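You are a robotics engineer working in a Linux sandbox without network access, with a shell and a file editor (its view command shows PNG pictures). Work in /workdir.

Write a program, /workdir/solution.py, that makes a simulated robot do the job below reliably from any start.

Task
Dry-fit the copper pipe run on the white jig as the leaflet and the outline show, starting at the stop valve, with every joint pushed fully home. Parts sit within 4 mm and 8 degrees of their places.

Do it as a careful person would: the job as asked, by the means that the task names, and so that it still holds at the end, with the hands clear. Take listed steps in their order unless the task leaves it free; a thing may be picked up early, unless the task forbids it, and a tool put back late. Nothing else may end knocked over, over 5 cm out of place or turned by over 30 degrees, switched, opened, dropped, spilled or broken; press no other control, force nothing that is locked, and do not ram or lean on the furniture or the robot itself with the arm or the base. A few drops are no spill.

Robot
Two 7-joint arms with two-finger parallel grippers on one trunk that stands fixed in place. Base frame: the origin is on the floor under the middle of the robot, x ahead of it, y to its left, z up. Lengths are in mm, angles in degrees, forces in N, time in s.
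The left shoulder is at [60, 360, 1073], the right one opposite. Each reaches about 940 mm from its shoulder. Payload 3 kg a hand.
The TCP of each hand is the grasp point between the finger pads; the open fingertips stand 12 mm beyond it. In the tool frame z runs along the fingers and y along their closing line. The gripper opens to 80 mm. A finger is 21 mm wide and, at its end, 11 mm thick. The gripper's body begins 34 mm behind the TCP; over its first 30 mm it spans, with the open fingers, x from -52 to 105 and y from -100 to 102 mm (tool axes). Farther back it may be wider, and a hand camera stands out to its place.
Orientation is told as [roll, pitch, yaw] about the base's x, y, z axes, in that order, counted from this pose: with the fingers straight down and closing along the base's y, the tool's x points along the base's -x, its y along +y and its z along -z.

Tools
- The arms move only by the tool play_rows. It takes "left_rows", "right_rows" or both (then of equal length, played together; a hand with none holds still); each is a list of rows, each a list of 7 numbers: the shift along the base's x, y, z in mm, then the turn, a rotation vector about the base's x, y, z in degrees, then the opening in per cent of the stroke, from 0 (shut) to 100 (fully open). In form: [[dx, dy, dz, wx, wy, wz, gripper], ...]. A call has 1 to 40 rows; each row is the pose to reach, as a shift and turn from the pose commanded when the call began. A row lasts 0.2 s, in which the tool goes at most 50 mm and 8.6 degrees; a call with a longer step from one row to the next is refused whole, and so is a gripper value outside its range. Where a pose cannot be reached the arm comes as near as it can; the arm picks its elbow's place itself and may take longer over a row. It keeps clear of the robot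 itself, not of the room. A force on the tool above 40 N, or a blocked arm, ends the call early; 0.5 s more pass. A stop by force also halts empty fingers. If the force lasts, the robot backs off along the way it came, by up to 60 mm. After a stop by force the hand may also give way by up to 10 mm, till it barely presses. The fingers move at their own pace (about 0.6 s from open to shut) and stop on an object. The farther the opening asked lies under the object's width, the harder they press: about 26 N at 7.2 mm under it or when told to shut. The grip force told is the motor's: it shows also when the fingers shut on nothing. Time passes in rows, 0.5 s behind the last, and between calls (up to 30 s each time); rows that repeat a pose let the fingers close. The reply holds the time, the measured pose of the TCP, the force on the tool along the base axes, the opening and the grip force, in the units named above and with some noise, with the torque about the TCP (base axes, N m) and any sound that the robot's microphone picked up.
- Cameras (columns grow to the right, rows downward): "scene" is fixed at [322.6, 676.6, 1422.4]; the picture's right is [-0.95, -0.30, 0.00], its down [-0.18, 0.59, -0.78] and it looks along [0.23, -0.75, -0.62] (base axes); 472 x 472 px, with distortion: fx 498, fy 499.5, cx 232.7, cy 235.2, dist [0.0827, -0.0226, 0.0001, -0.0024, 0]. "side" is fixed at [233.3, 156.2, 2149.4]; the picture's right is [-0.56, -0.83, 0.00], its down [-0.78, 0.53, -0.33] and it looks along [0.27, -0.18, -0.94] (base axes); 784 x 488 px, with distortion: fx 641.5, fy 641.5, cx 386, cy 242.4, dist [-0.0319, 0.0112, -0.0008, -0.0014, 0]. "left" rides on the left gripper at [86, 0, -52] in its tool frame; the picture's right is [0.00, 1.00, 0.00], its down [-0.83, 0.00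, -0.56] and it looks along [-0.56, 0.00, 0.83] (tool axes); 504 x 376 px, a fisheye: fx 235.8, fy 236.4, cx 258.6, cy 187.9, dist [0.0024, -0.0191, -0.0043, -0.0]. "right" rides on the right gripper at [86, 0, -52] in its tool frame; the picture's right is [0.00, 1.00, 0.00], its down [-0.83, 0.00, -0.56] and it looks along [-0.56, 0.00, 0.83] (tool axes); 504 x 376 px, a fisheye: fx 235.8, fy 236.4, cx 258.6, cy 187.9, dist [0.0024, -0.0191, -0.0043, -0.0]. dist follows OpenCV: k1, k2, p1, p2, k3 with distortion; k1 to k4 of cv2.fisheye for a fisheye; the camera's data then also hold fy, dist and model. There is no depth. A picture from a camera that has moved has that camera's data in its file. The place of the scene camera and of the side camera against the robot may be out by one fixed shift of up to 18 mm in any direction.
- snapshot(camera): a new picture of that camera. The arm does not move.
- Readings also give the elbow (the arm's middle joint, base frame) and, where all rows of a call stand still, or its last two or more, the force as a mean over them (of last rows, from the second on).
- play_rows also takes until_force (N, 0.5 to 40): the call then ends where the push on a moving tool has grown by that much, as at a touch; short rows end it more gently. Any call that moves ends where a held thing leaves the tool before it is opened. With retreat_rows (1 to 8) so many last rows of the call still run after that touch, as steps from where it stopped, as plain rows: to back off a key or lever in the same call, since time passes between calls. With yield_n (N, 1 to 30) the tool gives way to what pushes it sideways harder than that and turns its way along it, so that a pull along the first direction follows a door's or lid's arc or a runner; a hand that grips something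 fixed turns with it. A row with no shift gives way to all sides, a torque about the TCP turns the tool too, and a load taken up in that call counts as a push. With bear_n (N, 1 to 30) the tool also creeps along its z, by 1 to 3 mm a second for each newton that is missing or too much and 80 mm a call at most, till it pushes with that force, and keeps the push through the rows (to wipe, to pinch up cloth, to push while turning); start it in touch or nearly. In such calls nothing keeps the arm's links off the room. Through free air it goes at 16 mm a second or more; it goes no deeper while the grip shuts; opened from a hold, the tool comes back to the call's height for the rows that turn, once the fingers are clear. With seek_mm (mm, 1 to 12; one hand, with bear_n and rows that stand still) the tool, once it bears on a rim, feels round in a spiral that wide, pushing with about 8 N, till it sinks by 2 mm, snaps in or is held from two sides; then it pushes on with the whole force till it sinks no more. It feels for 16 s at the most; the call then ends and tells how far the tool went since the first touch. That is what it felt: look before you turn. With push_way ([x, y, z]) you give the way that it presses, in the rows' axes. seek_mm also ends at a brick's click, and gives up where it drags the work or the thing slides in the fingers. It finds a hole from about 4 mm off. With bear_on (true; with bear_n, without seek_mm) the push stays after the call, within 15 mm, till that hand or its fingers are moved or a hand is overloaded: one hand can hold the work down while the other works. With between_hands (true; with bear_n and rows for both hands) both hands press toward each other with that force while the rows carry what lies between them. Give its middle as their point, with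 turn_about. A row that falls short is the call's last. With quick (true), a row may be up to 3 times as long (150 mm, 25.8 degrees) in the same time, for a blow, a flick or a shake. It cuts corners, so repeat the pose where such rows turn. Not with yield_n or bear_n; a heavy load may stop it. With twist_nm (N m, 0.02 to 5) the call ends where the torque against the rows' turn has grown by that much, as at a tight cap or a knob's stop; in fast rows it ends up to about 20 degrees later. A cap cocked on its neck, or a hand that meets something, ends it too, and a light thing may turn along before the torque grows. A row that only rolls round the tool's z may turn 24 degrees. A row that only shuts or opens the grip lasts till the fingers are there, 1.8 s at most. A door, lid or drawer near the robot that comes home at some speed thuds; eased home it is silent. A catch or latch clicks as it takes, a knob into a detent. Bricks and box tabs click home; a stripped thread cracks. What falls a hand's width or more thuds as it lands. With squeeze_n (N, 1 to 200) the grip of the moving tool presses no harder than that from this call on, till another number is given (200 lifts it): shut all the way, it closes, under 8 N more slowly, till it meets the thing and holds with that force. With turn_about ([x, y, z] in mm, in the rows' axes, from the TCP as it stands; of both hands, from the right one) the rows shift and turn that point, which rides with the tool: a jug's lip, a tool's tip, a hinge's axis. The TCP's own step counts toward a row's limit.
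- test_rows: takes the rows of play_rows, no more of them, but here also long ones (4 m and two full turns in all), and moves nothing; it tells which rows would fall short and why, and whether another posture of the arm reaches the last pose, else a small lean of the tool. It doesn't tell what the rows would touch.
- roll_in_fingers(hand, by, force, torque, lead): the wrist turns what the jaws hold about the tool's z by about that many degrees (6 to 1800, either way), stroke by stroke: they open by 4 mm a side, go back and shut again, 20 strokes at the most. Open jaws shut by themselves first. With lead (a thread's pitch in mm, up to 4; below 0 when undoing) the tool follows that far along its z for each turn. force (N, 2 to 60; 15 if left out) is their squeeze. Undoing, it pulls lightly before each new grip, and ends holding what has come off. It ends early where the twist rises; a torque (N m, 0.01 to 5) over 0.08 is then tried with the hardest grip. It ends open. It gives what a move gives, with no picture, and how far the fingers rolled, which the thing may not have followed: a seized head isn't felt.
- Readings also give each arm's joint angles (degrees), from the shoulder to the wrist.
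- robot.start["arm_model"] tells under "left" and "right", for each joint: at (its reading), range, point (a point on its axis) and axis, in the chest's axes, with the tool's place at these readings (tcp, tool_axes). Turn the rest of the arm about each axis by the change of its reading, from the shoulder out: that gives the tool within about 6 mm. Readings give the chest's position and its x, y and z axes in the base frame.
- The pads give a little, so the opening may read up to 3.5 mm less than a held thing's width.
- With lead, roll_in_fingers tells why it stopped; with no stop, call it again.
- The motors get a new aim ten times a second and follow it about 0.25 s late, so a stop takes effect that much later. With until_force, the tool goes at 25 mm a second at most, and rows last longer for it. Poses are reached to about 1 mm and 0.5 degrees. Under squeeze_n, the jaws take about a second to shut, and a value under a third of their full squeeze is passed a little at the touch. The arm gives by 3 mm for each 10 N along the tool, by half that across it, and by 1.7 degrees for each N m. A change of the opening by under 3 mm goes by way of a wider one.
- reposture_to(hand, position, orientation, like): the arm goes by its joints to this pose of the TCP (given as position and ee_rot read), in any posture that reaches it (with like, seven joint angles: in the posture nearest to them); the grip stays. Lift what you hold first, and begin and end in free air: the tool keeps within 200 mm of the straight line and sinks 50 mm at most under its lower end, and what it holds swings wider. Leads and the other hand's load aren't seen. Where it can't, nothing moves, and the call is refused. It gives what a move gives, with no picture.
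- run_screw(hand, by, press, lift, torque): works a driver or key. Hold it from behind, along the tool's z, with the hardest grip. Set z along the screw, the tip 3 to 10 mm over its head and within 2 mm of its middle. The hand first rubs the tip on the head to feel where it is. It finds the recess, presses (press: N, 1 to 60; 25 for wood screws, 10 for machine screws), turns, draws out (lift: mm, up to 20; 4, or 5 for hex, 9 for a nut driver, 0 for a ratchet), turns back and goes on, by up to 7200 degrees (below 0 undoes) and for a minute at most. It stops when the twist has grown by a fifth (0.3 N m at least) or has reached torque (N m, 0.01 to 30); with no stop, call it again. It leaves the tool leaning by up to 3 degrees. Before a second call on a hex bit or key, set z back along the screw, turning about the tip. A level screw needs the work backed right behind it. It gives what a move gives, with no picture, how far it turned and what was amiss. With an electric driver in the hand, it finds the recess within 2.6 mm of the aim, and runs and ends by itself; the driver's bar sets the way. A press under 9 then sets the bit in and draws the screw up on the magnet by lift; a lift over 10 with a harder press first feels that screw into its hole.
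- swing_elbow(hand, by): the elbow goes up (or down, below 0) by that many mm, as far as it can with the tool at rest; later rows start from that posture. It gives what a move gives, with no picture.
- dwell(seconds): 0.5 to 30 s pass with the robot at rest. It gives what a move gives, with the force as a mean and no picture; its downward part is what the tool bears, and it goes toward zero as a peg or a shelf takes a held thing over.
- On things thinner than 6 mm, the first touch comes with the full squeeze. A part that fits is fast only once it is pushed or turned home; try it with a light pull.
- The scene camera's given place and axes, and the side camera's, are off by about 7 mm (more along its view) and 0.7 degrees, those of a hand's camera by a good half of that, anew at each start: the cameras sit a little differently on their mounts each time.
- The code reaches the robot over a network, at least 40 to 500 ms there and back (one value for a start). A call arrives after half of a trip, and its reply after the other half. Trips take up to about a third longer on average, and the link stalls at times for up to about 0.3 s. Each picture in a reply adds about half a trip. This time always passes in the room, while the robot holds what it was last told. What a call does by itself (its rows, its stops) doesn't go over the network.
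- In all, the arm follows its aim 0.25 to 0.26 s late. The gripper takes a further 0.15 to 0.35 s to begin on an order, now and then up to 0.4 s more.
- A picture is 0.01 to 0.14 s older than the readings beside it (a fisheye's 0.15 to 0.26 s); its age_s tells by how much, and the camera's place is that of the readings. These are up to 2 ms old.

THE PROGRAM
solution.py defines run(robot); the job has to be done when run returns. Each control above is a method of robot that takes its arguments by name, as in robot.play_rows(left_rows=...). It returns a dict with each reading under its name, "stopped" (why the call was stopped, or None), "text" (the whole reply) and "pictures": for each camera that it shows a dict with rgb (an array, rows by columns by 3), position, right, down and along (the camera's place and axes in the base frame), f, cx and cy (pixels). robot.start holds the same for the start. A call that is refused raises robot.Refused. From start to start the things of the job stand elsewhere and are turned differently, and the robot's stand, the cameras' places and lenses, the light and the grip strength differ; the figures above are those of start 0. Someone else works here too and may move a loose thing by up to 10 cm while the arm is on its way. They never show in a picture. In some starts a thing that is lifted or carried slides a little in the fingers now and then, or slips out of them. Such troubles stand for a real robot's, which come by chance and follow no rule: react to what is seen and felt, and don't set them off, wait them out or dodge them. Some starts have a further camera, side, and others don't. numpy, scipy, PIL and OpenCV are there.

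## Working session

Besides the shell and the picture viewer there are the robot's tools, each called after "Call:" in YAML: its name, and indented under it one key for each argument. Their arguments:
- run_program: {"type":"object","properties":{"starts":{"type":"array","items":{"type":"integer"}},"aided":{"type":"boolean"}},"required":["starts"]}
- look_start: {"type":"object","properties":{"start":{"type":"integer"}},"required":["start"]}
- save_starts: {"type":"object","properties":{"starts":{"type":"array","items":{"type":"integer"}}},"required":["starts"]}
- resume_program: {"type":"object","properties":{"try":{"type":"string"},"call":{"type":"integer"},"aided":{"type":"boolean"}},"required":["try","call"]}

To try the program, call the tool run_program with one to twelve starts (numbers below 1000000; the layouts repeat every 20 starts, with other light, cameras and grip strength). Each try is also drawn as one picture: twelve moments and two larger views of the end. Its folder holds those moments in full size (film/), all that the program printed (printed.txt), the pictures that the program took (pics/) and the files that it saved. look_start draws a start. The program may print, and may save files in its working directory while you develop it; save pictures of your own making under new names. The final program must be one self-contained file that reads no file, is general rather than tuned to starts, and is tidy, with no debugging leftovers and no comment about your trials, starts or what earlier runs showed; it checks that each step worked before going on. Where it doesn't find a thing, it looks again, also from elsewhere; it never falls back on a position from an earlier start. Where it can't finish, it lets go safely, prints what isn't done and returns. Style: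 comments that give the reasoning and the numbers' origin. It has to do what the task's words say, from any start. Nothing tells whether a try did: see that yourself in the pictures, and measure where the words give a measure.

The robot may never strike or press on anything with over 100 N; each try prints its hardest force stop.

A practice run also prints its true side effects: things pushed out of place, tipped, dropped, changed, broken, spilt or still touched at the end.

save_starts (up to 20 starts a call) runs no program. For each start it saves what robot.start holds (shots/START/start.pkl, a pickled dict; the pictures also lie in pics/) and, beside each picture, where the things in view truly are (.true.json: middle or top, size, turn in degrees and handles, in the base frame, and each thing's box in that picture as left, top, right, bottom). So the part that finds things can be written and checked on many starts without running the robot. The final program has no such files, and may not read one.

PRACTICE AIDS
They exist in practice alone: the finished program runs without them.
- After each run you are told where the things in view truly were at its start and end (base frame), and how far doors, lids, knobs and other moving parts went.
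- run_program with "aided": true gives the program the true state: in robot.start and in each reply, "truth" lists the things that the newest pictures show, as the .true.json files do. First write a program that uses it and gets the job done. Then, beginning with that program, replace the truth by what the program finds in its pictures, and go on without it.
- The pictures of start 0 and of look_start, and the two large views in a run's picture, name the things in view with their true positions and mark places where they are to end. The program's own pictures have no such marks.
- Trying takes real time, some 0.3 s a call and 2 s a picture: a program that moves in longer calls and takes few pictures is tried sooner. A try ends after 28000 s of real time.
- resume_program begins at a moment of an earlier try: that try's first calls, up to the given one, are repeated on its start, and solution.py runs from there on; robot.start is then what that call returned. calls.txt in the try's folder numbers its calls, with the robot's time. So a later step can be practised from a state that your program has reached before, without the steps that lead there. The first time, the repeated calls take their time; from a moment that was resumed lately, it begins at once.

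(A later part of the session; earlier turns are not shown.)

```bash
cd /workdir; sed -n 1,430p src/h_job.py
```

```text
# ------------------------------------------------------------------ feeling for a joint

class Aim:
    """What is believed about where a joint's middle is, across the way of pushing and upward.

    The pictures and the grasp give it to about 0.5 mm, now and then to 1.3 mm. A joint takes
    an end that is within 0.7 mm, so an end that meets the rim rules out a disc of that size.
    """
    places = np.array(list(itertools.product(np.arange(-3, 3.1, .25), repeat=2)))
    catches = np.exp(-2 * norm(places[:, None] - places, axis=2) ** 2)

    def __init__(self, doubt=.5):
        off = norm(self.places - (0, -.2), axis=1) / doubt  # too low is harmless: the jig holds it up
        self.belief = np.exp(-.5 * off ** 2) + .04 * np.exp(-.5 * (off / 2.6) ** 2)

    def best(self):
        return self.places[(self.catches @ self.belief).argmax()]

    def rule_out(self, aimed, met):
        self.belief *= np.clip((norm(self.places - met, axis=1) - .45) / .4, .05, 1)
        self.belief *= np.clip(norm(self.places - aimed, axis=1) / .6, .5, 1)

    def loosen(self):
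        """After new pictures, what was felt before counts only half."""
        self.belief **= .5


# ------------------------------------------------------------------ the job

CARRY = 62      # the TCP's height over the jig on the way: the load just clears the other parts
RELAY = (-90, -113)     # the middle of the jig's largest free area, which both arms reach
TABLE_HEIGHT = 740      # only a first guess: the calibration measures the jig's height
# Views of the outline: target x and y, the hand's yaw, pitch and roll, distance. Turns show how
# a camera sits sideways, leans how far back it sits, targets far apart how the jig is turned.
CALIBRATION = [(-30, -100, 0, 20, 0, 260), (0, -210, 0, 0, 0, 190), (-50, -215, -45, 25, 0, 175),
               (-20, -110, -75, 15, 0, 200), (60, -110, 0, 20, 20, 175), (-70, -10, 0, 20, -20, 175),
               (20, 0, 45, 10, 0, 190), (-40, -30, 100, 20, 0, 200), (-40, -200, 90, 10, 0, 190)]
# Pushing on a branch shoves the line that it comes from aside, by the 3 mm of play in the
# saddles, and can ease its joints. So before these steps, and at the end, fittings are pushed
# back: the fitting's step, the heading, and how far past the outline it may go. All of these
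# pushes close the joints ahead of them, and the last ones are too short to lever on any other.
HOME = 5        # so far that it stops by itself
RIGHTING = {12: [(5, 0, 0), (11, 90, 0)],
            14: [(11, 90, 0), (7, 90, HOME), (7, 180, 0)],
            "end": [(7, 90, HOME), (13, -90, HOME), (11, 90, 0), (9, 0, HOME), (16, 0, HOME),
                    (7, 180, 0), (11, 180, 0)]}


def persist(action, attempts=3):
    """Call action with the number of the attempt till it goes well."""
    for attempt in range(attempts - 1):
        with suppress(Trouble):
            return action(attempt)
    return action(attempts - 1)


class Fitter:
    def __init__(self, robot):
        self.robot = robot
        self.arms = [Arm(robot, side) for side in ("right", "left")]
        self.arm = None         # the one at work; the other one waits aside
        self.site = None
        self.held = None        # the part in the hand
        self.grasp = None       # the tool's pose in that part's frame
        self.width = 0          # that part's width between the pads
        self.seated = set()     # the steps that were seen to be done
        self.focus = None       # where the part in question was last seen
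        self.baulked = 0        # how many grips in a row have failed

    # ---- getting about

    def turning_place(self, point):
        """A place near the point where the hand has room, and reach, to turn and lean any way."""
        out = (self.site.inland(point) - self.arm.shoulder) * (1, 1, 0)
        return self.site.inland(self.site.inland(point) + unit(out) * (np.clip(norm(out), 400, 660) - norm(out)))

    def travel(self, T):
        """To T by way of the carrying height; large turns are made where there is room."""
        arm, site = self.arm, self.site
        start, floor = arm.aim, site.jig[2, 3] + CARRY
        a, b = (np.r_[S[:2, 3], max(S[2, 3], floor)] for S in (start, T))
        turn = wrap(tool_yaw(T) - tool_yaw(start))
        # of the two ways round, take the one that stays within the last joint's range
        needed = (arm.wrist(T)[1] - arm.wrist(start)[1]
                  + heading(b - arm.shoulder) - heading(a - arm.shoulder))
        turn += 360 * round((needed - turn) / 360)
        stations = [(b, T, turn)]
        if abs(turn) > 12 or norm(b - a) > 130:
            # a load stays level on the way; an empty hand turns upright
            first, last = (S if self.held else tool_pose(a, tool_yaw(S)) for S in (start, T))
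            stations = [(self.turning_place(a), first, 0), (self.turning_place(b), last, turn), (b, T, 0)]
        try:
            if a[2] - start[2, 3] > 2:
                arm.move(shifted(start, a - start[:3, 3]), still=0)
            for point, axes, spin in stations:
                station = shifted(axes, point - axes[:3, 3])
                if norm(point - arm.aim[:3, 3]) > 2 or norm(turn_between(arm.aim, station)) > 1:
                    arm.sweep(station, spin)
            if b[2] - T[2, 3] > 2:
                arm.move(T)
        except Trouble:
            if self.holding() or not self.held:     # a load that slips out says nothing about T
                site.misses.append((T, 70))
            raise

    def park(self):
        """Bring the arm at work back in front of its shoulder, out of the other one's way."""
        if self.arm:
            arm, top = self.arm, self.site.jig[2, 3]
            self.travel(tool_pose((*self.turning_place(arm.aim[:3, 3])[:2], top + 200)))
            # The left arm steps outward. The right one has the wall there, so it rises till
            # the other's wrist passes under it.
            front = arm.shoulder + (330, 0, 0)
            x, y, _ = front + (0, 200, 0) if arm.outward > 0 else self.site.inland(front)
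            arm.sweep(tool_pose((x, y, top + 280)))
            if arm.outward < 0:
                arm.sweep(tool_pose((x, y, top + 580)))
            self.arm = None

    def use(self, arm):
        if arm is not self.arm:
            self.park()
            self.arm, (x, y, _) = arm, self.site.inland(arm.aim[:3, 3] + (60, 0, 0))
            arm.sweep(tool_pose((x, y, self.site.jig[2, 3] + 280)))

    def viewpoint(self, arm, points, way, distance):
        """Cost and tool pose for a picture of all the points, from about the direction way."""
        site, target = self.site, (points.min(0) + points.max(0)) / 2
        obstacles, options = site.obstacles(), []
        inward = unit((site.inland(arm.shoulder + (400, 0, 0)) - target) * (1, 1, 0))
        if self.held:   # the hand must lean aside for the camera to see past its load
            rolls, load = (0, 25, -25), unit(carry(inv(self.grasp @ CAMERA), self.held.kind.cloud))
        else:
            rolls, load = (0,), -UP[None]
        for give in (0, .2, .4, .7, 1):
            eye = target + distance * unit(way + give * inward)
            for yaw, pitch, roll in itertools.product(range(-180, 180, 30), (0, 15, 30, -15), rolls):
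                T = tool_pose(eye, yaw, pitch, roll) @ inv(CAMERA)
                rays = unit((points - eye) @ T[:3, :3])
                # the picture is free from 11 degrees behind the camera to 52 toward the fingers
                ahead = np.degrees(np.arctan2(-rays[:, 0], rays[:, 2]))
                if (-11 < ahead.min() and ahead.max() < 52 and abs(rays[:, 1]).max() < .76
                        and (rays @ load.T).max() < .997 and T[2, 3] > site.jig[2, 3] + CARRY - 5):
                    options.append((plus(site.cost(arm, T, [self.width if self.held else 80], obstacles), 8 * give,
                                         (abs(pitch) + abs(roll)) / 40,
                                         abs(wrap(yaw - tool_yaw(arm.aim))) / 60), T))
            if give and cheapest(options):
                return cheapest(options)

    def look_at(self, points, way, distance):
        """A picture of the points, by the arm at work unless the other is much better placed."""
        options = [(found[0] + 4 * (arm is not self.arm), arm, found[1])
                   for arm in ([self.arm] if self.held else self.arms)
                   if (found := self.viewpoint(arm, points, way, distance))]
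        if not options:
            raise Trouble("no camera gets a view of the place")
        _, arm, T = cheapest(options)
        self.use(arm)
        if not self.held:
            arm.opening = 80    # the fingers leave the picture on the way
        self.travel(T)
        return arm.look(self.site.kit())

    def look_over(self, spot, way=UP):
        """Take stock of the loose parts round that spot."""
        spot = np.r_[spot[:2], self.site.jig[2, 3]]
        ring = spot + 130 * np.array([(1, 0, 0), (-1, 0, 0), (0, 1, 0), (0, -1, 0)])
        self.take_stock(self.look_at(ring, way, 290), spot)

    # ---- surveying

    def survey_jig(self, attempt):
        """Find the jig, and calibrate both hand cameras on its outline."""
        height, left = TABLE_HEIGHT + TABLE_TO_JIG, self.arms[1]
        score, jig = max((find_jig(View(data), height) for data in self.robot.start["pictures"].values()),
                         key=lambda found: found[0])
        if attempt:
            score = 0
            self.park()
        for y in (100, 250, -30):
            if score < .25:     # look again, from over the table; no wall is near the left arm
                left.sweep(tool_pose((480 + 50 * attempt, y, height + 320)))
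                score, jig = find_jig(left.look(), height)
        if score < .25:
            raise Trouble("the jig isn't in sight")
        self.site, self.arm = Site(jig), left
        shots, colours = [], ([], [])
        for k, arm in enumerate(self.arms):
            self.use(arm)
            for x, y, yaw, pitch, roll, distance in CALIBRATION:
                T = tool_pose(carry(self.site.jig, (x, y, 0)), -arm.outward * yaw, pitch, roll)
                T = T @ pose(-distance * LOOKS_ALONG) @ inv(CAMERA)
                for _ in range(5):
                    if arm.strain(T) is None:
                        T = shifted(T, 30 * unit((arm.shoulder - T[:3, 3]) * (1, 1, .3)))
                if arm.strain(T) is not None:
                    with suppress(Trouble):     # a picture from short of that pose serves as well
                        self.travel(T)
                view = arm.look()
                if not shots and (closer := find_jig(view, height))[0] > .25:
                    self.site = Site(closer[1])
                if found := locate(view, self.site.jig):
                    shots.append((k, view.reported, *found))
                    colour, seen = view.plan(view.data["rgb"], self.site.jig @ pose((*RELAY, 0)), 50, 4)
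                    colours[k].append(colour[seen].astype(float))
            if len(colours[k]) < 4:
                raise Trouble("the outline doesn't match the pictures")
        jig, mounts = calibrate(self.site.jig, shots)
        self.site = Site(jig)
        for arm, mount, colour in zip(self.arms, mounts, map(np.vstack, colours)):
            colour = colour[(colour.max(1) < 250) & (colour.min(1) > 60)]
            arm.mount, arm.white = mount, np.median(colour / colour[:, 1:2], 0)

    def survey_table(self, attempt):
        """Find the kit board with its parts, the wall at the table's end and the leaflet."""
        site = self.site
        table = site.jig @ pose((0, 0, -TABLE_TO_JIG))
        self.use(self.arms[0])
        target, leaflet = carry(table, (-20, PLATE[0][1] - 60 * attempt, 0)), []
        for height in (330, 290):   # first from the jig's end, then from over the board
            self.travel(tool_pose(site.inland(target + (-40, 0, height)), 0, 12) @ inv(CAMERA))
            view = self.arm.look()
            board, wall = find_board(view, table)
            leaflet += find_leaflet(view, table)
            # the first view shows more of the leaflet's foot, the second its end
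            ends = [found.end for found in leaflet]
            target, site.walls = board[:3, 3], [wall, *(found._replace(end=max(ends)) for found in leaflet[:1])]
        site.boards[1:] = [(board, -KIT, KIT)]
        self.arm.elbow_room = (self.arm.shoulder - wall.point) @ wall.normal
        view.board = site.kit()
        view.maps.clear()
        self.take_stock(view, target)
        site.add_rails()

    def take_stock(self, view, centre, half=200):
        """Replace what is known of the loose parts round centre by what the view shows."""
        site = self.site
        frame = level(*centre[:2], site.jig[2, 3] + AXIS)
        shown = [p for p in site.loose if abs(p.middle() - centre)[:2].max() < half - 40
                 and view.within(view.project(p.points())).all()]
        site.loose = [p for p in site.loose if p not in shown]
        known = [*site.placed.values(), *site.loose]
        hidden = site.valve + [piece for p in known for piece in p.pieces()]
        missing = Counter(step.kind for step in STEPS.values()) - Counter(p.kind for p in known)

        def rate(part):
            for _ in range(2):
                part.T, quality = fit(part.kind, part.T, [view], hidden, levelled(part.T),
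                                      lying(part.kind, .5), 5)
            doubts = on_end(part.T) + sum(g.kind is part.kind and norm(g.middle() - part.middle()) < 20
                                          for g in site.ghosts)
            return quality * filling(view, part.kind, part.T) ** .5 - .08 * doubts

        # Most parts lie where they were, and an earlier close look is better than this one.
        found = []
        for part in shown:
            again = Part(part.kind, part.T)
            quality = rate(again)
            if abs(again.points() - part.points()).max() < 4:
                found.append((quality + .12, part))
        for kind, count in missing.items():
            for x, y, yaw in candidates(view, kind, frame, half, hidden, count + 4):
                # follow the line of sight to the height at which it would lie there
                point, eye = carry(frame, (x, y, 0)), view.place[:3, 3]
                point += (point - eye) * (site.ground(point) + kind.rest - point[2]) / (point - eye)[2]
                poses = [site.lay(kind, point[:2], yaw + extra) for extra in (0, 90, 180, 270)]
                for T in poses + site.stand(kind, point[:2]) if kind.is_small else poses[:1]:
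                    part = Part(kind, T)
                    found.append((rate(part), part))
        # Best first, with a bonus for size: an elbow's shape is also found within a tee.
        taken = []
        for quality, part in sorted(found, key=lambda f: -f[0] - len(f[1].kind.cloud) ** .5 / 200):
            core = carry(part.T, part.kind.cloud[::7] * .7 + part.kind.middle * .3)
            if quality > .4 and missing[part.kind] and all(
                    norm(core[:, None] - other, axis=2).min() > 4 for other in taken):
                missing[part.kind] -= 1
                taken.append(core)
                site.loose.append(part)

    def search(self, kind):
        """Look over the table till a loose part of that kind is known."""
        site = self.site
        spots = [site.boards[1][0][:3, 3]]
        spots += [carry(site.jig, (x, y, 0)) for x, y in
                  ((-20, -150), (0, 80), (60, -330), (-80, -560), (90, -560), (-200, -200), (0, 300))]
        for way, spot in itertools.product((UP, unit(UP + (0, .5, 0))), spots):
            if any(p.kind is kind for p in site.loose):
                return
            with suppress(Trouble):     # some spots are out of reach
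                self.look_over(spot, way)
        raise Lost(f"no {kind.name} is to be seen")

    def measure(self, part):
        """Two close pictures from opposite sides give a loose part's full pose.

        They are taken along a fitting, so that one of them looks into its mouth.
        """
        kind, site = part.kind, self.site
        for _ in range(2):
            side = levelled(part.T)[:3, int(kind.is_pipe)]
            if side @ ((self.arm.tool @ CAMERA)[:3, 3] - part.middle()) < 0:
                side = -side
            views = [self.look_at(part.points(1.2), unit(UP + sign * .55 * side), 160)
                     for sign in (1, -1)]
            found, quality = resting_pose(site, part, views)
            if found.kind is kind and quality < .5:
                site.ghosts.append(Part(kind, part.T))
                raise Trouble(f"the {kind.name} isn't where it was")
            part.kind, part.T = found.kind, found.T
            if found.kind is not kind:
                raise Trouble(f"what looked like a {kind.name} is a {found.kind.name}")
            if not kind.is_small or on_end(part.T) or abs(side @ part.T[:3, 0]) > .7:
                break

    # ---- handling

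    def plan(self, part, number):
        """Arm, grasp, tool pose at the part, and where to lay it down if it needs a new grip; or None."""
        site, kind = self.site, part.kind
        obstacles = site.obstacles(but=[part])
        every = sorted(grasps(kind), key=lambda g: g.cost)

        @cache
        def joining(k, arm, slack):
            tool, width, _, covers = every[k]
            return not covers and approach(site, arm, number, tool, width, obstacles, slack)

        def direct(T, slack, enough=0):
            """The best way to take the part from T straight to its joint."""
            best = None
            for (k, grasp), arm in itertools.product(enumerate(every), self.arms):
                if best and (grasp.cost > best[0] or best[0] < enough):
                    break
                if join := joining(k, arm, min(slack, 1)):
                    cost = grasp.cost + join[0] + .5 * (arm is not self.arm)
                    if not best or cost < best[0]:
                        if take := stance(site, arm, kind, T, grasp, obstacles, slack):
                            best = cheapest([best or [None], (cost + take[0], arm, grasp, take[1], None)])
            return best

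        def by_relay(slack):
            """The best way to lay the part down so that it can go straight on from there."""
            takes = [(grasp.cost + take[0], arm, grasp, take[1]) for grasp in every for arm in self.arms
                     if (take := stance(site, arm, kind, part.T, grasp, obstacles, slack))]
            options = []
            for spot in self.free_spots(part):
                if part.relays and spot[:3, 0] @ part.T[:3, 0] > .8:
                    continue    # turned as it is now, it was no good
                for cost, arm, grasp, tool in sorted(takes, key=lambda t: t[0])[:12]:
                    if leave := stance(site, arm, kind, spot, grasp, obstacles, slack):
                        if onward := direct(spot, slack, enough=3):
                            options.append((.3 * (cost + leave[0]) + onward[0] + 3, arm, grasp, tool, leave[1]))
                        break
            return cheapest(options)

        # In a tight spot the margins may shrink by up to 2 mm, as the fingers go down by feel.
        # That is better than laying a part down twice: an elbow tips over its beads each time.
        for slack in (0, 1, 2) if part.relays else ():
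            if best := direct(part.T, slack):
                return best[1:]
        for slack in (0, 1, 2):
            best = direct(part.T, slack)
            if not best or best[0] > 7:
                best = cheapest(filter(None, (best, by_relay(slack))))
            if best:
                return best[1:]

    def free_spots(self, part):
        """Poses on the jig's free area in which the part could be laid down, clear of other parts."""
        def room(xy):
            return min([15] + [norm(p.middle()[:2] - xy) - p.kind.nose - part.kind.nose
                               for p in self.site.loose if p is not part])

        xy = max((carry(self.site.jig, (RELAY[0], RELAY[1] + y, 0))[:2] for y in (0, 45, -45)), key=room)
        return [self.site.lay(part.kind, xy, yaw) for yaw in range(0, 360, 45)]

    def take(self, part, tool, width, sink=0):
        """Bring the fingers down to that pose, by feel up to sink mm farther, and shut them on the part."""
        arm, down = self.arm, tool[:3, 2]
        arm.opening = min(width + SPARE, 80)
        arm.settle(shifted(tool, -30 * down), within=.6, tries=2)
        blocked = arm.feel(29 * down, 7, pace=3)
        if not blocked:
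            arm.settle(tool, within=.5, tries=2)
            if sink:
                arm.creep(shifted(tool, sink * down), down, 2)
                tool = arm.tool
            arm.shut()
        # the pads give by up to 3.5 mm, and a round part is narrower above its middle
        if blocked or not (-6 if sink else -4.5) < arm.width - width < 2.5:
            self.site.misses.append((tool, 2))
            self.baulked += 1
            found = "met something beside" if blocked else f"shut to {arm.width:.0f} mm on"
            arm.release(width + SPARE)
            raise Trouble(f"the fingers {found} the {part.kind.name}")
        self.site.loose.remove(part)
        self.held, self.grasp, self.width, self.baulked = part, inv(part.T) @ tool, width, 0

    def pick(self, part, number, arm, grasp, tool):
        kind, site = part.kind, self.site
        self.use(arm)
        arm.opening = 80
        self.travel(tool @ pose((0, 0, -55)))
        # a last look: it may have been moved in the meantime
        T, quality = fit(kind, part.T, [arm.look(site.kit())], site.others(part), part.T, (3, 3, .1, .1, .1, 3), 4)
        shift = T[:3, 3] - part.T[:3, 3]
        if quality < .45 or norm(shift) > 3:
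            raise Trouble(f"the {kind.name} isn't where it was")
        if kind.is_round and kind is not ADAPTOR:   # it has no top side, so any roll is as good
            part.T = tool @ inv(grasp.tool)
        part.T = shifted(part.T, shift / 2)
        self.take(part, shifted(tool, shift / 2), grasp.width)
        off, way = part.T[:3, 3] - site.goal(number)[:3, 3], site.way(number)
        if norm(off) < kind.depth + 4:      # left from an earlier try, it may be in the joint
            arm.feel(-way * (kind.depth + 5 + off @ way), 12)
        arm.move(shifted(arm.aim, 20 * UP), pace=8, still=0)

    def holding(self):
        """Whether there is still something between the pads."""
        return self.held is not None and self.arm.width > self.width - 6

    def check_hold(self, near, suspect):
        """See how the part sits in the fingers, close to that pose but against a plain ground.

        Returns whether it has slid. Unless that is suspected already, the picture must clearly say so.
        """
        arm, part, site = self.arm, self.held, self.site
        kind, obstacles = part.kind, site.obstacles()
        tree = cKDTree(obstacles[:, :3])
```

```bash
cd /workdir; sed -n 431,850p src/h_job.py
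```

```text
        def clutter(T):
            eye, cloud = (T @ CAMERA)[:3, 3], carry(T @ inv(self.grasp), kind.cloud[::5])
            behind = eye + (cloud - eye) * np.arange(1.2, 3, .04)[:, None, None]
            return (tree.query(behind, distance_upper_bound=6)[0] < 6).any(0).mean()

        places = [shifted(near, (x, y, 10)) for x, y in itertools.product((0, -35, 35, -65), (0, -35, 35))]
        place = cheapest((plus(site.cost(arm, T, [self.width], obstacles + (0, 0, 0, 3)), 8 * clutter(T),
                               norm(T[:3, 3] - near[:3, 3]) / 80), T) for T in places)
        self.travel(place[1] if place else near)
        view = arm.look()
        if not self.holding():
            raise Trouble(f"the {kind.name} has left the fingers")
        part.T = arm.tool @ inv(self.grasp)
        others, rolls = site.others(part), not kind.is_round
        # The pads fix it across the fingers; it can slide and swing between them.
        starts = [arm.tool @ pose((0, 0, slide), (0, swing, 0)) @ inv(self.grasp)
                  for slide, swing in ((0, 0), (0, -9), (0, 9), (7, 0))]
        spread = 4, .4, 4, 3 * rolls, 6, .5 if kind.is_pipe else 3
        fits = [fit(kind, T, [view], others, arm.tool, spread, 6) for T in starts]
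        T, quality = max(fits, key=lambda f: f[1] + .05 * (f is fits[0]))
        # Only a shift across the line of sight is seen well enough to tell a slip by.
        before, after = (carry(S, kind.cloud) - view.place[:3, 3] for S in (part.T, T))
        moved = norm(np.cross(unit(before), after), axis=1).max()
        note("hold", quality, moved, inv(arm.tool) @ T @ self.grasp)
        if quality < .45:
            raise Trouble(f"the {kind.name} doesn't sit in the fingers as it was taken")
        close, fair = fit(kind, part.T, [view], others, arm.tool, (.7, .4, .4, .5 * rolls, .5, .5), 2)
        slid = moved > 2.5 and quality > fair + (-.03 if suspect else .08)
        note("fair", fair)
        if slid:
            print(f"The {kind.name} has slid by {moved:.0f} mm in the fingers.")
        T = fit(kind, T, [view], others, arm.tool, spread, 2)[0] if slid else close
        note("tight", inv(arm.tool) @ T @ self.grasp)
        self.grasp = inv(T) @ arm.tool
        return slid

    def let_go(self, number=None):
        """Open the hand; number is the step whose joint the part is in."""
        part, self.held, arm = self.held, None, self.arm
        part.T = arm.tool @ inv(self.grasp)
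        self.focus = part.middle()
        if number:
            self.site.placed[number] = part
            arm.open_to(self.width + 7)
            arm.move(shifted(arm.aim, -1.5 * self.site.way(number)), still=0)   # off the saddle
        else:
            self.site.loose.append(part)
        arm.release(self.width + 7)

    def lay_down(self, tool):
        """Lower the held part at that tool pose till it touches, and let go."""
        arm, part = self.arm, self.held
        self.travel(shifted(tool, 35 * UP))
        if not self.holding():
            raise Trouble(f"the {part.kind.name} has left the fingers")
        if not arm.feel(-25 * UP, 4, pace=3) and not arm.feel(-16 * UP, 3, pace=.8):
            raise Trouble(f"the {part.kind.name} found no ground")
        self.let_go()
        part.relays += 1

    def topple(self, part):
        """Lay a part that stands on end on its side, by turning the hand through 75 degrees.

        The hand can lean 50 degrees away from its camera and 25 toward it. So leaning, the
        fingertips clear the ground if the pads' middle is 15.5 mm over it.
        """
        site, width = self.site, min(2 * part.kind.cloud[:, 1].max(), 29)
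        obstacles, options = site.obstacles(but=[part]), []
        places = [np.r_[T[:2, 3], site.ground(T[:3, 3]) + 15.5] for T in (part.T, self.free_spots(part)[0])]
        for arm in self.arms:
            take, leave = (cheapest((site.cost(arm, T, (width, width + SPARE), obstacles, .5), T)
                                    for yaw in range(0, 360, 15)
                                    for T in [tool_pose(xyz, yaw, pitch) @ pose((0, 0, -3.4))])
                           for xyz, pitch in zip(places, (50, -25)))
            if take and leave:
                options.append((take[0] + leave[0], arm, take[1], leave[1]))
        if not options:
            return self.lift_out(part)
        _, arm, take, leave = cheapest(options)
        self.use(arm)
        self.travel(take @ pose((0, 0, -55)))
        self.take(part, take, width)
        arm.move(shifted(arm.aim, 20 * UP), pace=8, still=0)
        self.lay_down(leave)

    def lift_out(self, part):
        """Move a part to the jig's free area with the very fingertips.

        This is for a part that the fingers can't get down beside, as in the gap between the
        jig and the board. There they reach to 3 mm over a pipe's middle, where friction holds it.
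        """
        site, kind, self.baulked = self.site, part.kind, 0
        if on_end(part.T):
            middle = part.T[:3, 3] + UP * (kind.nose - 9) * (kind is not ADAPTOR)
            grips = [(level(*middle, yaw), min(2 * kind.cloud[:, 1].max(), 29), 0) for yaw in range(0, 180, 30)]
        else:
            grips = [Grip(x, 0, 90, 22, abs(x) / 15) for x in (0, -15, 15)] if kind.is_pipe else kind.grips
            grips = [(part.T @ level(g.x, g.y, 0, g.across), g.width, g.cost) for g in grips]
        obstacles, options = site.obstacles(but=[part]), []
        for arm, (frame, width, cost), side in itertools.product(self.arms, grips, (0, 180)):
            tools = [tool_pose(frame[:3, 3] + rise * UP, heading(frame[:3, 1]) + side) for rise in (18, 14, 10)]
            costs = [site.cost(arm, T, (width, width + SPARE), obstacles, 1) for T in tools]
            options.append((plus(costs[0], cost, 2 * costs.count(None)), arm, tools[0], width))
        if not cheapest(options):
            raise Trouble(f"the fingers don't get round the {kind.name}")
        _, arm, tool, width = cheapest(options)
        self.use(arm)
        self.travel(tool @ pose((0, 0, -45)))
        self.take(part, tool, width, sink=10)
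        arm.move(shifted(arm.aim, 20 * UP), pace=3, still=0)
        self.put_aside()

    def put_aside(self):
        """Empty the hand, onto the jig's free area."""
        if self.holding():
            site, part = self.site, self.held
            grasp, obstacles = Grasp(self.grasp, self.width, 0, False), site.obstacles()
            spots = self.free_spots(part)
            places = [stance(site, self.arm, part.kind, T, grasp, obstacles) for T in spots]
            if any(places):
                return self.lay_down(cheapest(filter(None, places))[1])
            # It sits too far askew in the fingers to be laid flat: set it down as it hangs.
            hanging = carry(self.arm.tool @ inv(self.grasp), part.kind.cloud)
            self.lay_down(shifted(self.arm.tool, np.r_[spots[0][:2, 3] - hanging.mean(0)[:2],
                                                       site.jig[2, 3] - hanging[:, 2].min()]))
        elif self.held:
            self.focus, self.held = self.arm.tool[:3, 3], None  # it has fallen about here

    # ---- joining

    def insert(self, number):
        """Bring the held part in front of its joint, feel for the joint and push the part in."""
        site, part, aim = self.site, self.held, Aim()
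        for tries in (1, 3, 5, 7):
            if self.check_hold(shifted(self.entry(number), 35 * UP), suspect=tries > 3):
                aim = Aim(doubt=.9)
            if self.enter(number, aim, tries):
                return self.let_go(number)
            self.arm.move(shifted(self.arm.aim, 35 * UP), pace=10, still=0)
            if STEPS[number].joins in site.placed:      # pushes on its rim may have shifted it
                self.inspect(STEPS[number].joins)
            aim.loosen()
        raise Trouble(f"the {part.kind.name} didn't find its joint")

    def entry(self, number):
        """The tool pose with the held part just short of its joint."""
        site, kind = self.site, self.held.kind
        found = approach(site, self.arm, number, self.grasp, self.width, site.obstacles(), slack=1.5)
        if not found:
            raise Trouble(f"as it sits in the fingers, the {kind.name} can't be brought home")
        return shifted(found[1], -site.way(number) * (kind.depth + START_GAP))

    def enter(self, number, aim, tries):
        """Try that many places for the joint, and push home at the first that takes the end."""
        arm, kind, site = self.arm, self.held.kind, self.site
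        start, way = self.entry(number), site.way(number)
        axes = np.array([way, np.cross(UP, way), UP])
        nose = carry(inv(start), site.goal(number)[:3, 3] + way * (kind.nose - kind.depth - START_GAP))
        saddle = site.saddle(number)

        def aimed(place):
            """The tool's pose with the nose at that place. A pipe swings about its saddle for it."""
            T = shifted(start, place @ axes[1:])
            if saddle is None:
                return T
            tip = carry(T, nose)
            ahead, aside, _ = axes @ (tip - saddle) + (START_GAP, 0, 0)
            swing = heading((ahead, aside - np.clip(aside, -PLAY, PLAY)))
            dip = heading((ahead, max(0, -place[1] - .25)))
            return pose(tip, swing * UP + dip * axes[1]) @ pose(-tip) @ T

        arm.move(shifted(start, 40 * UP), still=0)
        arm.settle(shifted(aimed(aim.best() * (1, 0)), 18 * UP), nose, .5)
        if arm.feel(-17.5 * UP, 5, pace=1.5):
            early = arm.tool[2, 3] - start[2, 3]
            note("touched", early)
            if early > 3:
                return False
            start = shifted(start, (early + .5) * UP)   # saddle and jig are a sure measure of height

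        def progress():     # along the way, across it and upward, from where the ends meet
            return axes @ (carry(arm.tool, nose) - carry(start, nose)) - (START_GAP, 0, 0)

        def push(depth, force):
            """Push on to that depth, easing off sideways at each stop, as long as that gains ground."""
            reached = max(progress()[0], 0)
            while arm.feel(way * (depth - progress()[0]), force) and progress()[0] > reached + .7:
                reached = progress()[0]
                arm.play([arm.aim])
                sideways = (axes @ (arm.force - rest))[1:] @ axes[1:]
                note("  stop", progress(), axes @ (arm.force - rest))
                if norm(sideways) > 2:      # the arm gives by 0.15 to 0.3 mm for each N
                    arm.play([shifted(arm.aim, .15 * sideways)], still=0)

        for _ in range(tries):
            place = aim.best()
            arm.settle(aimed(place), nose, .3, 2)
            if not self.holding():
                raise Trouble(f"the {kind.name} has left the fingers")
            rest = arm.force
            with suppress(Trouble):     # however a push ends, what counts is how far it got
                push(7, 5)
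                if progress()[0] > 5:   # more than the run's play can give
                    swing = turn_between(aimed(place), start)
                    if norm(swing) > .5:    # back in line, which draws the fitting along
                        arm.play(arm.line(pose(saddle, swing) @ pose(-saddle) @ arm.aim, .5))
                        note("  straight", swing, progress(), axes @ (arm.force - rest))
                    push(kind.depth + 4, 8)
            if progress()[0] > 5:
                note("in", progress())
                arm.relax(way)
                return True
            note("blocked", progress(), place)
            aim.rule_out(place, progress()[1:])
            arm.move(shifted(arm.aim, -way * (progress()[0] + START_GAP)), still=0)
        return False

    def inspect(self, number):
        """Look at a placed part and the fitting before it. Returns how far it stands from home.

        Once both ends of a pipe are in, only the distance of the fittings tells of its joints.
        """
        site, part, way = self.site, self.site.placed[number], self.site.way(number)
        before = next((n for n in upstream(number) if not STEPS[n].kind.is_pipe), None)
        pair = [site.placed[n] for n in (before, number) if n]
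        view = self.look_at(np.vstack([p.points() for p in pair]), UP, 185)
        view.hand += [carry(self.arm.tool @ inv(self.grasp), p) for p in self.held.kind.pieces] if self.held else []
        spread, drawn = (5, 5, .3, .5, .5, 3), site.drawn(number)
        for other in pair[:-1]:
            T, quality = fit(other.kind, other.T, [view], site.others(other), other.T, spread, 4)
            if quality < .4:
                raise Trouble(f"the {other.kind.name} isn't seen in its place")
            other.T = T
        home = shifted(drawn, way * (site.astray(before, drawn[:3, 3]) @ way))
        fits = [fit(part.kind, T, [view], site.others(part), T, spread, 4)
                for T in (shifted(home, -way * back) for back in (0, 6, 13))]
        T, quality = max(fits, key=lambda f: f[1] + .05 * (f is fits[0]))
        off = home[:3, 3] - T[:3, 3]
        gap = off @ way
        note("seen", number, quality, "gap", gap, inv(site.jig) @ pose(T[:3, 3] - drawn[:3, 3] + site.jig[:3, 3]) @ pose(turn=turn_between(drawn, T)))
        if (quality < .4 or not -4.5 < gap < part.kind.depth - 1 or norm(off - gap * way) > 6
                or norm(turn_between(drawn, T)) > 10):
            self.give_up(number)
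            raise Trouble(f"the {part.kind.name} isn't in its joint")
        part.T = T
        return gap

    def give_up(self, number):
        """Count a placed part as loose again, unless others hang on it."""
        site = self.site
        if not any(STEPS[n].joins == number for n in site.placed):
            self.seated.discard(number)
            site.loose.append(site.placed.pop(number))
            self.focus = site.loose[-1].middle()

    def press(self, number, toward, past, force=4):
        """Push a placed part in that heading with the shut fingers, to past mm beyond the outline.

        It stops earlier at that force. The joints hold by less than 1 N, so parts that spring
        back from a push fly out of them: the push is light, and is eased off slowly.
        """
        site, kind, drawn = self.site, STEPS[number].kind, self.site.drawn(number)
        way, origin = (site.jig @ level(0, 0, 0, toward))[:3, 0], drawn[:3, 3]
        on_an_end = kind.is_round or kind is TEE and toward == STEPS[number].push
        back = origin - way * (kind.nose if on_an_end else 12.5)
        if kind is ELBOW:   # on the other socket's sleeve, as the round knee would slip aside
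            back = back + 10 * (drawn[:3, 0] + drawn[:3, 1] - way)
        lag = max(0, -site.astray(number, origin) @ way) + 7    # it may have moved since it was seen
        everything, others = site.obstacles() + (0, 0, 0, 1.5), site.obstacles(but=site.placed.values())
        options = []
        for arm, (cost, touch) in itertools.product(self.arms, pushers(back, way)):
            cost += 3 * (arm is not self.arm) + abs(wrap(tool_yaw(touch) - tool_yaw(arm.aim))) / 180
            if not options or cost < cheapest(options)[0]:
                cost = plus(cost, site.cost(arm, shifted(touch, -way * lag), [0], everything),
                            site.cost(arm, shifted(touch, way * min(past, 2)), [0], others))
                options += [(cost, arm, touch)] * (cost is not None)
        if not options:
            raise Trouble(f"the fingers don't get behind the {kind.name}")
        _, arm, touch = cheapest(options)
        self.use(arm)
        start = shifted(touch, -way * lag)
        arm.opening = 0
        self.travel(start @ pose((0, 0, -45)))
        arm.settle(start @ pose((0, 0, -30)), within=.6, tries=2)
        if arm.feel(start[:3, 2] * 30, 7, pace=3):
            site.misses.append((start, 2))
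            arm.release(0)
            raise Trouble(f"the fingers met something behind the {kind.name}")
        arm.creep(shifted(touch, way * past), way, force)
        note("pressed", number, toward, (arm.tool - touch)[:3, 3] @ way, arm.force @ way, arm.side, touch @ DOWNWARD)
        arm.move(shifted(arm.aim, -way * (3 + force / 3)), pace=.25, still=0)
        arm.release(0)

    def set_right(self, when, nudges=True):
        """Do the pushes that are due before that step; without nudges, only those that close joints."""
        for number, toward, past in RIGHTING.get(when, []):
            if number in self.site.placed and (past == HOME or nudges):
                with suppress(Trouble):     # the look that follows tells what is left to do
                    self.press(number, toward, past, 4 if past == HOME else 2)

    # ---- the sequence

    def fit_part(self, number):
        """Bring one part from wherever it lies into its joint."""
        kind, site = STEPS[number].kind, self.site
        for _ in range(4):      # more than one round only if it is laid down for a new grip
            self.search(kind)
            part = min((p for p in site.loose if p.kind is kind),
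                       key=lambda p: norm(p.middle() - carry(site.jig, (*RELAY, 0))))
            self.focus = part.middle()
            self.measure(part)
            if self.baulked < 2 and on_end(part.T):
                self.topple(part)
            elif self.baulked < 2 and (choice := self.plan(part, number)):
                arm, grasp, tool, relay = choice
                self.pick(part, number, arm, grasp, tool)
                if relay is None:
                    return self.insert(number)
                self.lay_down(relay)
                continue
            else:
                self.lift_out(part)
            self.look_over(self.focus)      # after so rough a move it may lie anyhow
        raise Trouble(f"no grip takes the {kind.name} to its place")

    def seat(self, number):
        """Push till the joint looks shut, or nearly so and a push gains nothing more."""
        gap = self.inspect(number)
        for force in (4, 7, 10):
            if gap < .7:
                return
            self.press(number, STEPS[number].push, HOME, force)
            before, gap = gap, self.inspect(number)
            if before - .7 < gap < 2:
                return
        if gap > 4:     # a smaller gap is left to the pushes of later steps and the last check
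            self.give_up(number)
            raise Trouble(f"the {STEPS[number].kind.name} won't go home")

    def do_step(self, number, again):
        """One step of the leaflet; again says that an earlier try at it went wrong."""
        site, joins = self.site, STEPS[number].joins
        if again:
            self.arm.untwist()
            self.put_aside()
            self.look_over(self.focus)
        if number not in site.placed:
            self.set_right(number)
            if joins in site.placed and (again or number in RIGHTING or joins != number - 1):
                if self.inspect(joins) > 3:
                    self.seat(line_end(joins) if line_end(joins) in site.placed else joins)
            self.fit_part(number)
        self.seat(number)

    def assemble(self):
        """Always work on the first step that isn't known to be done."""
        troubles, again = Counter(), False
        while waiting := [n for n in STEPS if n not in self.seated]:
            number = waiting[0]
            try:
                self.do_step(number, again)
                self.seated.add(number)
                again = False
            except Trouble as trouble:
                print(f"Step {number}: {trouble}.")
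                troubles[number] += 1
                again = True
                if troubles[number] > 9:
                    raise

    def fault(self, number):
        """A fitting's gap and its distance from the outline, as a share of what may be left.

        The pictures are good to about 1 mm. A bad reading is taken again, as a few are far out.
        """
        worst = np.inf
        for _ in range(2):
            if worst > 1 and number in self.site.placed:
                with suppress(Trouble):
                    gap = self.inspect(number)
                    off = norm(self.site.astray(number, self.site.drawn(number)[:3, 3]))
                    worst = min(worst, max(gap / 1.5, off / 3.3))
        return worst

    def finish(self):
        """Later pushes can ease earlier joints and shift the run: push it all together, and check it."""
        for nudges in (True, True, False):
            self.set_right("end", nudges)
            faults = {n: self.fault(n) for n, step in STEPS.items() if not step.kind.is_pipe}
            if max(faults.values()) <= 1 or len(self.site.placed) < len(STEPS):
                break
        self.seated -= {n for n, fault in faults.items() if fault > 1.3}

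    def run(self):
        try:
            persist(self.survey_jig)
            persist(self.survey_table)
            for _ in range(3):
                if len(self.seated) < len(STEPS):
                    self.assemble()
                    self.finish()
        except (Trouble, Lost) as trouble:
            print(f"Stopped: {trouble}.")
            with suppress(Trouble):
                self.put_aside()
        with suppress(Trouble):
            self.park()
        missing = [f"{n} ({step.kind.name})" for n, step in STEPS.items() if n not in self.seated]
        print("Not done: step " + ", ".join(missing) if missing else "The run is fitted and checked.")


def run(robot):
    Fitter(robot).run()
```

```bash
cd /workdir; diff src_bak5/e_arm.py src/e_arm.py; cat dev/mall.sh; sed -n 1,200p dev/mock.py 2>/dev/null | head -220; ls dev
```

```text
32a33
>         self.elbow_room = 175   # from the shoulder to a wall beside it: the least there may be, till it is seen
68,69c69,70
<         end. But the elbow's housing is 220 mm wide and a wall may stand close by the shoulder,
<         so the elbow is to keep 45 mm inward of that.
---
>         end. But the elbow's housing reaches 110 mm to the side and drifts on the way, so the
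>         elbow is to keep 210 mm from the wall.
73c74
<         out = max(0, self.outward * (self.chain(joints)[2] - self.shoulder)[1] + 45)
---
>         out = max(0, self.outward * (self.chain(joints)[2] - self.shoulder)[1] + 210 - self.elbow_room)
106c107,108
<         return max(0, stretch - 670) / 20 + max(0, abs(turn) - 100) / 60 + max(0, 18 - bend) / 8
---
>         return (max(0, stretch - 670, 280 - stretch) / 20 + max(0, abs(turn) - 100) / 60
>                 + max(0, 18 - bend) / 8)
169d170
<         angles = Rotation.from_matrix((self.aim @ DOWNWARD)[:3, :3]).as_euler("xyz", degrees=True)
171,177c172,191
<         for like in cheapest(options)[1][::-7][::-1]:
<             try:
<                 self.read(self.robot.reposture_to(hand=self.side, position=self.aim[:3, 3].tolist(),
<                                                   orientation=angles.tolist(), like=like.tolist()))
<             except self.robot.Refused:
<                 return
<             self.check_arrival()
---
>         with suppress(self.robot.Refused):
>             for like in cheapest(options)[1][::-7][::-1]:
>                 self.reposture(self.aim, like)
> 
>     def reposture(self, T, like):
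>         angles = Rotation.from_matrix((T @ DOWNWARD)[:3, :3]).as_euler("xyz", degrees=True)
>         self.read(self.robot.reposture_to(hand=self.side, position=T[:3, 3].tolist(),
>                                           orientation=angles.tolist(), like=like.tolist()))
>         self.aim = T
>         self.check_arrival()
> 
>     def untwist(self):
>         """A limb that has twisted past a quarter turn only gets back by a swing through free air."""
>         if abs(self.joints[[2, 4]]).max() > 100:
>             with suppress(Trouble):
>                 self.move(shifted(self.aim, 150 * UP))
>             # a good posture with the hand upright, 400 mm ahead of the shoulder and 230 inward
>             like = np.array([-30 * self.outward, -5, 0, 127, 0, 58, -30 * self.outward])
>             with suppress(self.robot.Refused):
>                 self.reposture(self.chain(like)[0], like)
195a210,221
> 
>     def creep(self, T, way, force):
>         """Go that way in steps of 0.6 mm till abreast of T, or till the push has grown by force.
> 
>         Read at rest, the force is good to 0.3 N, and a step adds no more than about 2 N.
>         """
>         self.play([self.aim], still=3)
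>         rest = self.force
>         for _ in range(50):
>             if (T - self.tool)[:3, 3] @ way < .5 or (rest - self.force) @ way > force:
>                 break
>             self.play([shifted(self.aim, .6 * way)], still=3)
export OMP_NUM_THREADS=1 OPENBLAS_NUM_THREADS=1; mkdir -p /tmp/mk; cd /workdir
echo "$@" | tr ' ' '\n' | xargs -P2 -I{} sh -c 'python dev/mock.py {} > /tmp/mk/{} 2>&1'
for k in "$@"; do cat /tmp/mk/$k | cut -c1-700; done
"""kinematic mock: python dev/mock.py K [seed]"""
import sys;sys.path.insert(0,'dev')
import S,pickle,time,traceback; import numpy as np
from numpy.linalg import norm,inv
from t1 import truth
K=int(sys.argv[1]); rng=np.random.default_rng(int(sys.argv[2]) if len(sys.argv)>2 else 0); VERB=len(sys.argv)>3
JIG={0:(662,161),1:(662,61),2:(612,111),3:(562,11),4:(512,111),5:(562,161),6:(612,161),7:(512,111),8:(712,61),9:(612,161),10:(512,61),11:(512,111),12:(612,161),13:(562,11),14:(562,161),15:(562,161),16:(712,111),17:(612,161),18:(512,161),19:(712,161)}
jig=S.level(*JIG[K%20],752); tr=truth(K)
KINDS={'short':S.SHORT,'medium':S.MEDIUM,'long':S.LONG,'tee':S.TEE,'elbow':S.ELBOW,'end':S.STOP_END,'adaptor':S.ADAPTOR,'cap':S.CAP}
pipes=[t for t in tr if t['name'].endswith('copper pipe')]; byaw=pipes[0]['yaw']+90
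board=S.level(*np.mean([t['centre'] for t in pipes],0)[:2],754,byaw)@S.pose((-87,0,0)); size=np.array([305.,340])
leaf=[t for t in tr if 'leaflet' in t['name']]
lf=S.level(*leaf[0]['centre'][:2],740,leaf[0]['yaw']+90)@S.pose((-96.5,0,0)) if leaf else jig@S.level(rng.uniform(165,180),-170,-12,rng.uniform(-4,4))
leaflet=S.Wall(lf[:3,3],lf[:3,:3]@S.unit(np.array([-1,0,.36])),lf[1,3]-(210 if leaf else 300)); wall=S.Wall(S.carry(jig,(0,-696,-12)),np.array([0,1.,0]))
world=S.Site(jig); world.boards.append((board,-size/2,size/2)); world.walls=[wall]
for t in tr:
    k=next((KINDS[w] for w in t['name'].split() if w in KINDS),None)
    if k and 'board' not in t['name'] and 'leaflet' not in t['name']:
        yaw=t['yaw']+90 if k.is_pipe else t['yaw']-90 if k.is_round else t['yaw']
        T=S.level(*t['centre'],yaw)@S.pose(-k.middle*(1,1,0)); world.loose.append(S.Part(k,world.lay(k,T[:2,3],yaw)))
        if not k.is_round and t['tilt']>3: world.loose[-1].T=S.shifted(world.loose[-1].T,(0,0,-6))@S.pose(turn=np.array([1,-1,0])*t['tilt']*.707)
world.add_rails()
worst={}; cur=['']
def mark(name,v):
    if v<worst.get(name,(1e9,))[0]: worst[name]=(round(float(v)),cur[0],[f.name for f in traceback.extract_stack() if f.filename.endswith('S.py')][-5:-1])
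def pts(a,joints):
    m=a.model; T=a.chest; out=[]
    for p,ax,t in zip(m['point'],S.unit(m['axis']),joints-m['at']):
        out.append((S.carry(T,p),T[:3,:3]@ax)); T=T@S.pose(p,ax*t)@S.pose(-p)
    return out
def wc(a,joints):
    (p,u),(q,v)=pts(a,joints)[4:6]; return p+u*((q-p)@u)
def caps(a):
    T,_,el=a.chain(a.joints); w=wc(a,a.joints)
    return np.vstack([np.linspace(el,w,5),S.carry(T,[(0,0,-70),(0,0,-150),(0,0,-230)])])
class Robot:
    class Refused(Exception): pass
    def __init__(s):
        s.start=pickle.load(open(f'shots/{K%20}/start.pkl','rb')); s.t=0; s.A={k:S.Arm(s,k) for k in ('left','right')}
        for k,a in s.A.items(): a.tool=a.chain(a.joints)[0]; a.aim=a.tool
        s.start=dict(s.start,**s.reply())
    def reply(s,stopped=None):
        r=dict(time=s.t,stopped=stopped,text='')
        for k,a in s.A.items():
            r[k+'_position']=a.tool[:3,3]; r[k+'_ee_rot']=S.Rotation.from_matrix((a.tool@S.DOWNWARD)[:3,:3]).as_euler('xyz',degrees=True)
            r[k+'_width']=a.width; r[k+'_joint angles']=a.joints; r[k+'_force']=np.zeros(3)
        return r
    def watch(s,a,fast):
        T,_,el=a.chain(a.joints); lo,hi=a.model['range'].T
        mark('elbow-wall',(el-wall[0])@wall[1]-120); mark('wrist-wall',(wc(a,a.joints)-wall[0])@wall[1]-105); mark('wrist-table',wc(a,a.joints)[2]-770-100)
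        mark('twist',100-abs(a.joints[[2,4]]).max()); mark('limit',np.minimum(a.joints-lo,hi-a.joints).min())
        corners=S.carry(T,S.hand_boxes(a.width)[:,S.CORNERS,range(3)].reshape(-1,3))
        mark('hand-wall',((corners-wall[0])@wall[1]).min())
        c=corners[(corners[:,2]<1005)&(corners[:,1]>leaflet.end)]
        if len(c): mark('hand-leaflet',((c-leaflet[0])@leaflet[1]).min())
        o=s.A['left' if a.side=='right' else 'right']; mark('hands',norm(caps(a)[:,None]-caps(o),axis=2).min())
        if fast and f.site and f.site.loose and T[2,3]<900:
            ob=f.site.obstacles(); w=f.site.walls; f.site.walls=[]
            mark('room',f.site.clearance(T,a.width,ob)); f.site.walls=w
            if f.held and a.side==f.arm.side:
                c=S.carry(T@inv(f.grasp),f.held.kind.cloud[::6]); near=ob[(abs(ob[:,:2]-T[:2,3])<130).all(1),:3]
                if len(near) and c[:,2].min()>775: mark('load',S.cKDTree(near).query(c)[0].min())
    def ik(s,a,T):
        lo,hi=a.model['range'].T; q=a.joints
        for _ in range(6):
            P,J,_=a.chain(q); e=np.r_[(T-P)[:3,3],S.turn_between(P,T)]
            if norm(e)<.05: break
            free=np.ones(7)
            for _ in range(3):
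                M=J*free; d=M.T@np.linalg.solve(M@M.T+.01*np.eye(6),e); over=((q+d<lo)|(q+d>hi))&(free>0)
                if not over.any(): break
                free[over]=0
            q=np.clip(q+d*min(1,15/(abs(d).max()+1e-9)),lo,hi)
        a.joints=q; a.tool=a.chain(q)[0]
    def play_rows(s,left_rows=None,right_rows=None,**o):
        a=s.A['left' if left_rows else 'right']; rows=np.array(left_rows or right_rows); A=a.aim; d=np.diff(np.vstack([np.zeros(7),rows]),axis=0)
        assert len(rows)<=40 and norm(d[:,:3],axis=1).max()<50 and 0<=rows[:,6].min() and rows[:,6].max()<=100,rows
        for r,dd in zip(rows,d):
            T=S.pose(turn=r[3:6])@A; T[:3,3]=A[:3,3]+r[:3]
            assert norm(S.turn_between(a.aim,T))<8.6
            a.aim=T; s.t+=.2
            if norm(dd[:6])>0 and ('until_force' not in o or r is rows[-1] or (r==rows[-1]).all()): s.ik(a,T); s.watch(a,norm(dd[:3])>11)
            a.width=r[6]*.8 if r[6]>0 or not ('squeeze_n' in o or f.held) else gripw[0]-2
        s.t+=.8
        return s.reply()
    def reposture_to(s,hand,position,orientation,like):
        a=s.A[hand]; a.aim=S.tool_pose(position,*orientation[::-1]); a.joints=np.clip(like,*a.model['range'].T); s.ik(a,a.aim); s.watch(a,False); s.t+=2; count['repost']+=1; return s.reply()
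    def dwell(s,seconds): s.t+=seconds+.3; return s.reply()
gripw=[0]; count=S.Counter()
class V:
    def __init__(s,arm): s.place=s.reported=arm.tool@S.CAMERA; s.hand=[]; s.maps={}; s.data={'rgb':0}; count['look']+=1
    def plan(s,*a): return np.full((4,3),100),np.ones(4,bool)
S.Arm.look=lambda s,b=():V(s)
S.View=lambda d:None
S.find_jig=lambda v,h:(1,jig); S.locate=lambda v,j:(0,0); S.calibrate=lambda j,sh:(print('shots',len(sh)) if len(sh)<18 else 0,(jig,[np.eye(4)]*2))[1]
S.find_board=lambda v,t:(board,wall); S.find_leaflet=lambda v,t:[leaflet]
S.filling=lambda *a:1; S.hollowness=lambda *a:0; S.note=lambda *a:None
S.resting_pose=lambda site,p,v:(p,.8)
def fit(kind,start,*a,**k):
    fr=sys._getframe(1)
    while fr.f_code.co_name.startswith('<'): fr=fr.f_back
    if fr.f_code.co_name=='measure':
        p=fr.f_locals['part']; return p.T,.8*(kind is p.kind)
    return start,.8
S.fit=fit
def stock(s,view,centre,half=200):
    if not s.site.loose and not s.site.placed: s.site.loose=list(world.loose)
S.Fitter.take_stock=stock
_feel=S.Arm.feel
def feel(s,shift,force,pace=1):
    who=sys._getframe(1).f_code.co_name; shift=np.array(shift,float); L=norm(shift); u=shift/L; free=1e9
    if who=='lay_down': free=(s.tool@inv(f.grasp))[2,3]-752-f.held.kind.rest
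    if who=='push': free=(f.site.goal(num[0])-s.tool@inv(f.grasp))[:3,3]@u
    if who=='press' and abs(u[2])<.3: free=L-max(0,sys._getframe(1).f_locals['past']-2)
    if free>1e-2: _feel(s,u*min(L,free),force,pace)
    return free<L
S.Arm.feel=feel
num=[0]
def wrap(name,pre=None,post=None):
    g=getattr(S.Fitter,name)
    def h(s,*a,**k):
        if pre: pre(*a)
        t=time.process_time()
        try: r=g(s,*a,**k)
        finally: cpu[name]+=time.process_time()-t
        if post: post(r,*a)
        return r
    setattr(S.Fitter,name,h)
cpu=S.Counter(); plans=[]
wrap('take',lambda p,t,w:gripw.__setitem__(0,w))
wrap('do_step',lambda n,a:(num.__setitem__(0,n),cur.__setitem__(0,n)))
wrap('finish',lambda:cur.__setitem__(0,'fin'))
wrap('plan',post=lambda r,p,n,sl=0:plans.append(f"{n}{r[0].side[0]}{'>' if r[3] is not None else ''}{'/'*(r[1].width==37)}{'!'*sl}"))
wrap('viewpoint'); wrap('press')
_ca=S.Arm.check_arrival
def ca(s):
    T=s.aim
    try: _ca(s)
    except S.Trouble: print('  REACH',cur[0],s.side,[x.name for x in traceback.extract_stack() if x.filename.endswith('S.py')][-6:],np.r_[T[:3,3],S.Rotation.from_matrix((T@S.DOWNWARD)[:3,:3]).as_euler('xyz',degrees=True)].round(),s.joints.round(),s.strain(T)); raise
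S.Arm.check_arrival=ca
_adj=S.Fitter.press
def adj(s,*a):
    try: return _adj(s,*a)
    except S.Trouble as e: print('  press',a,e); raise
S.Fitter.press=adj
R=Robot(); f=S.Fitter(R)
_seat=S.Fitter.seat
def seat(s,n):
    _seat(s,n)
    try: s.press(n,S.STEPS[n].push,S.HOME)
    except S.Trouble: pass
S.Fitter.seat=seat
def note(*a):
    if a[0]=='pressed':
        e=S.Rotation.from_matrix(a[6][:3,:3]).as_euler('xyz',degrees=True).round().astype(int); presses.append(f"{a[1]}:{a[2]}{a[5][0]}({e[2]},{e[1]},{e[0]};{a[6][2,3]-764:.0f})")
presses=[]; S.note=note
if __name__=='__main__':
    S.Fitter.look_over=lambda s,*a:sys.exit('FAILED '+' '.join(plans)); print('==',K,JIG[K%20]); t0=time.process_time(); f.run()
    print(' '.join(plans),f'| sim {R.t:.0f}s cpu {time.process_time()-t0:.0f}',dict(count),{k:round(v) for k,v in cpu.items() if k in('plan','viewpoint','press')})
    print(' '.join(presses))
    lim={'twist':20,'elbow-wall':30,'wrist-wall':10,'wrist-table':10,'limit':2,'hand-wall':6,'hand-leaflet':5,'hands':230,'room':2,'load':5}
    print({k:v[0] for k,v in worst.items()})
    for k,v in worst.items():
        if v[0]<lim[k]: print('  !!',k,v)
S.py
b1.py
b2.py
b3.py
b4.py
ba0.py
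ba1.py
base0.py
cal1.py
cal2.py
cal3.py
cal4.py
cal5.py
cal6.py
cam0.py
ctx.py
dbg.py
e2.py
e3.py
e4.py
e5.py
e6.py
h1.py
h2.py
h3.py
h4.py
k1.py
lay.pkl
lay.py
m1.py
m10.py
m2.py
m3.py
m4.py
m5.py
m6.py
m7.py
m8.py
m9.py
mall.sh
mk2.py
mock.py
outl.pkl
ov1.py
p1.py
p2.py
p3.py
p4.py
sf.py
st.py
t1.py
t2.py
t3.py
t4.py
t5.py
t6.py
t7.py
w1.py
x0.pkl
x1.py
x2.py
x3.py
```

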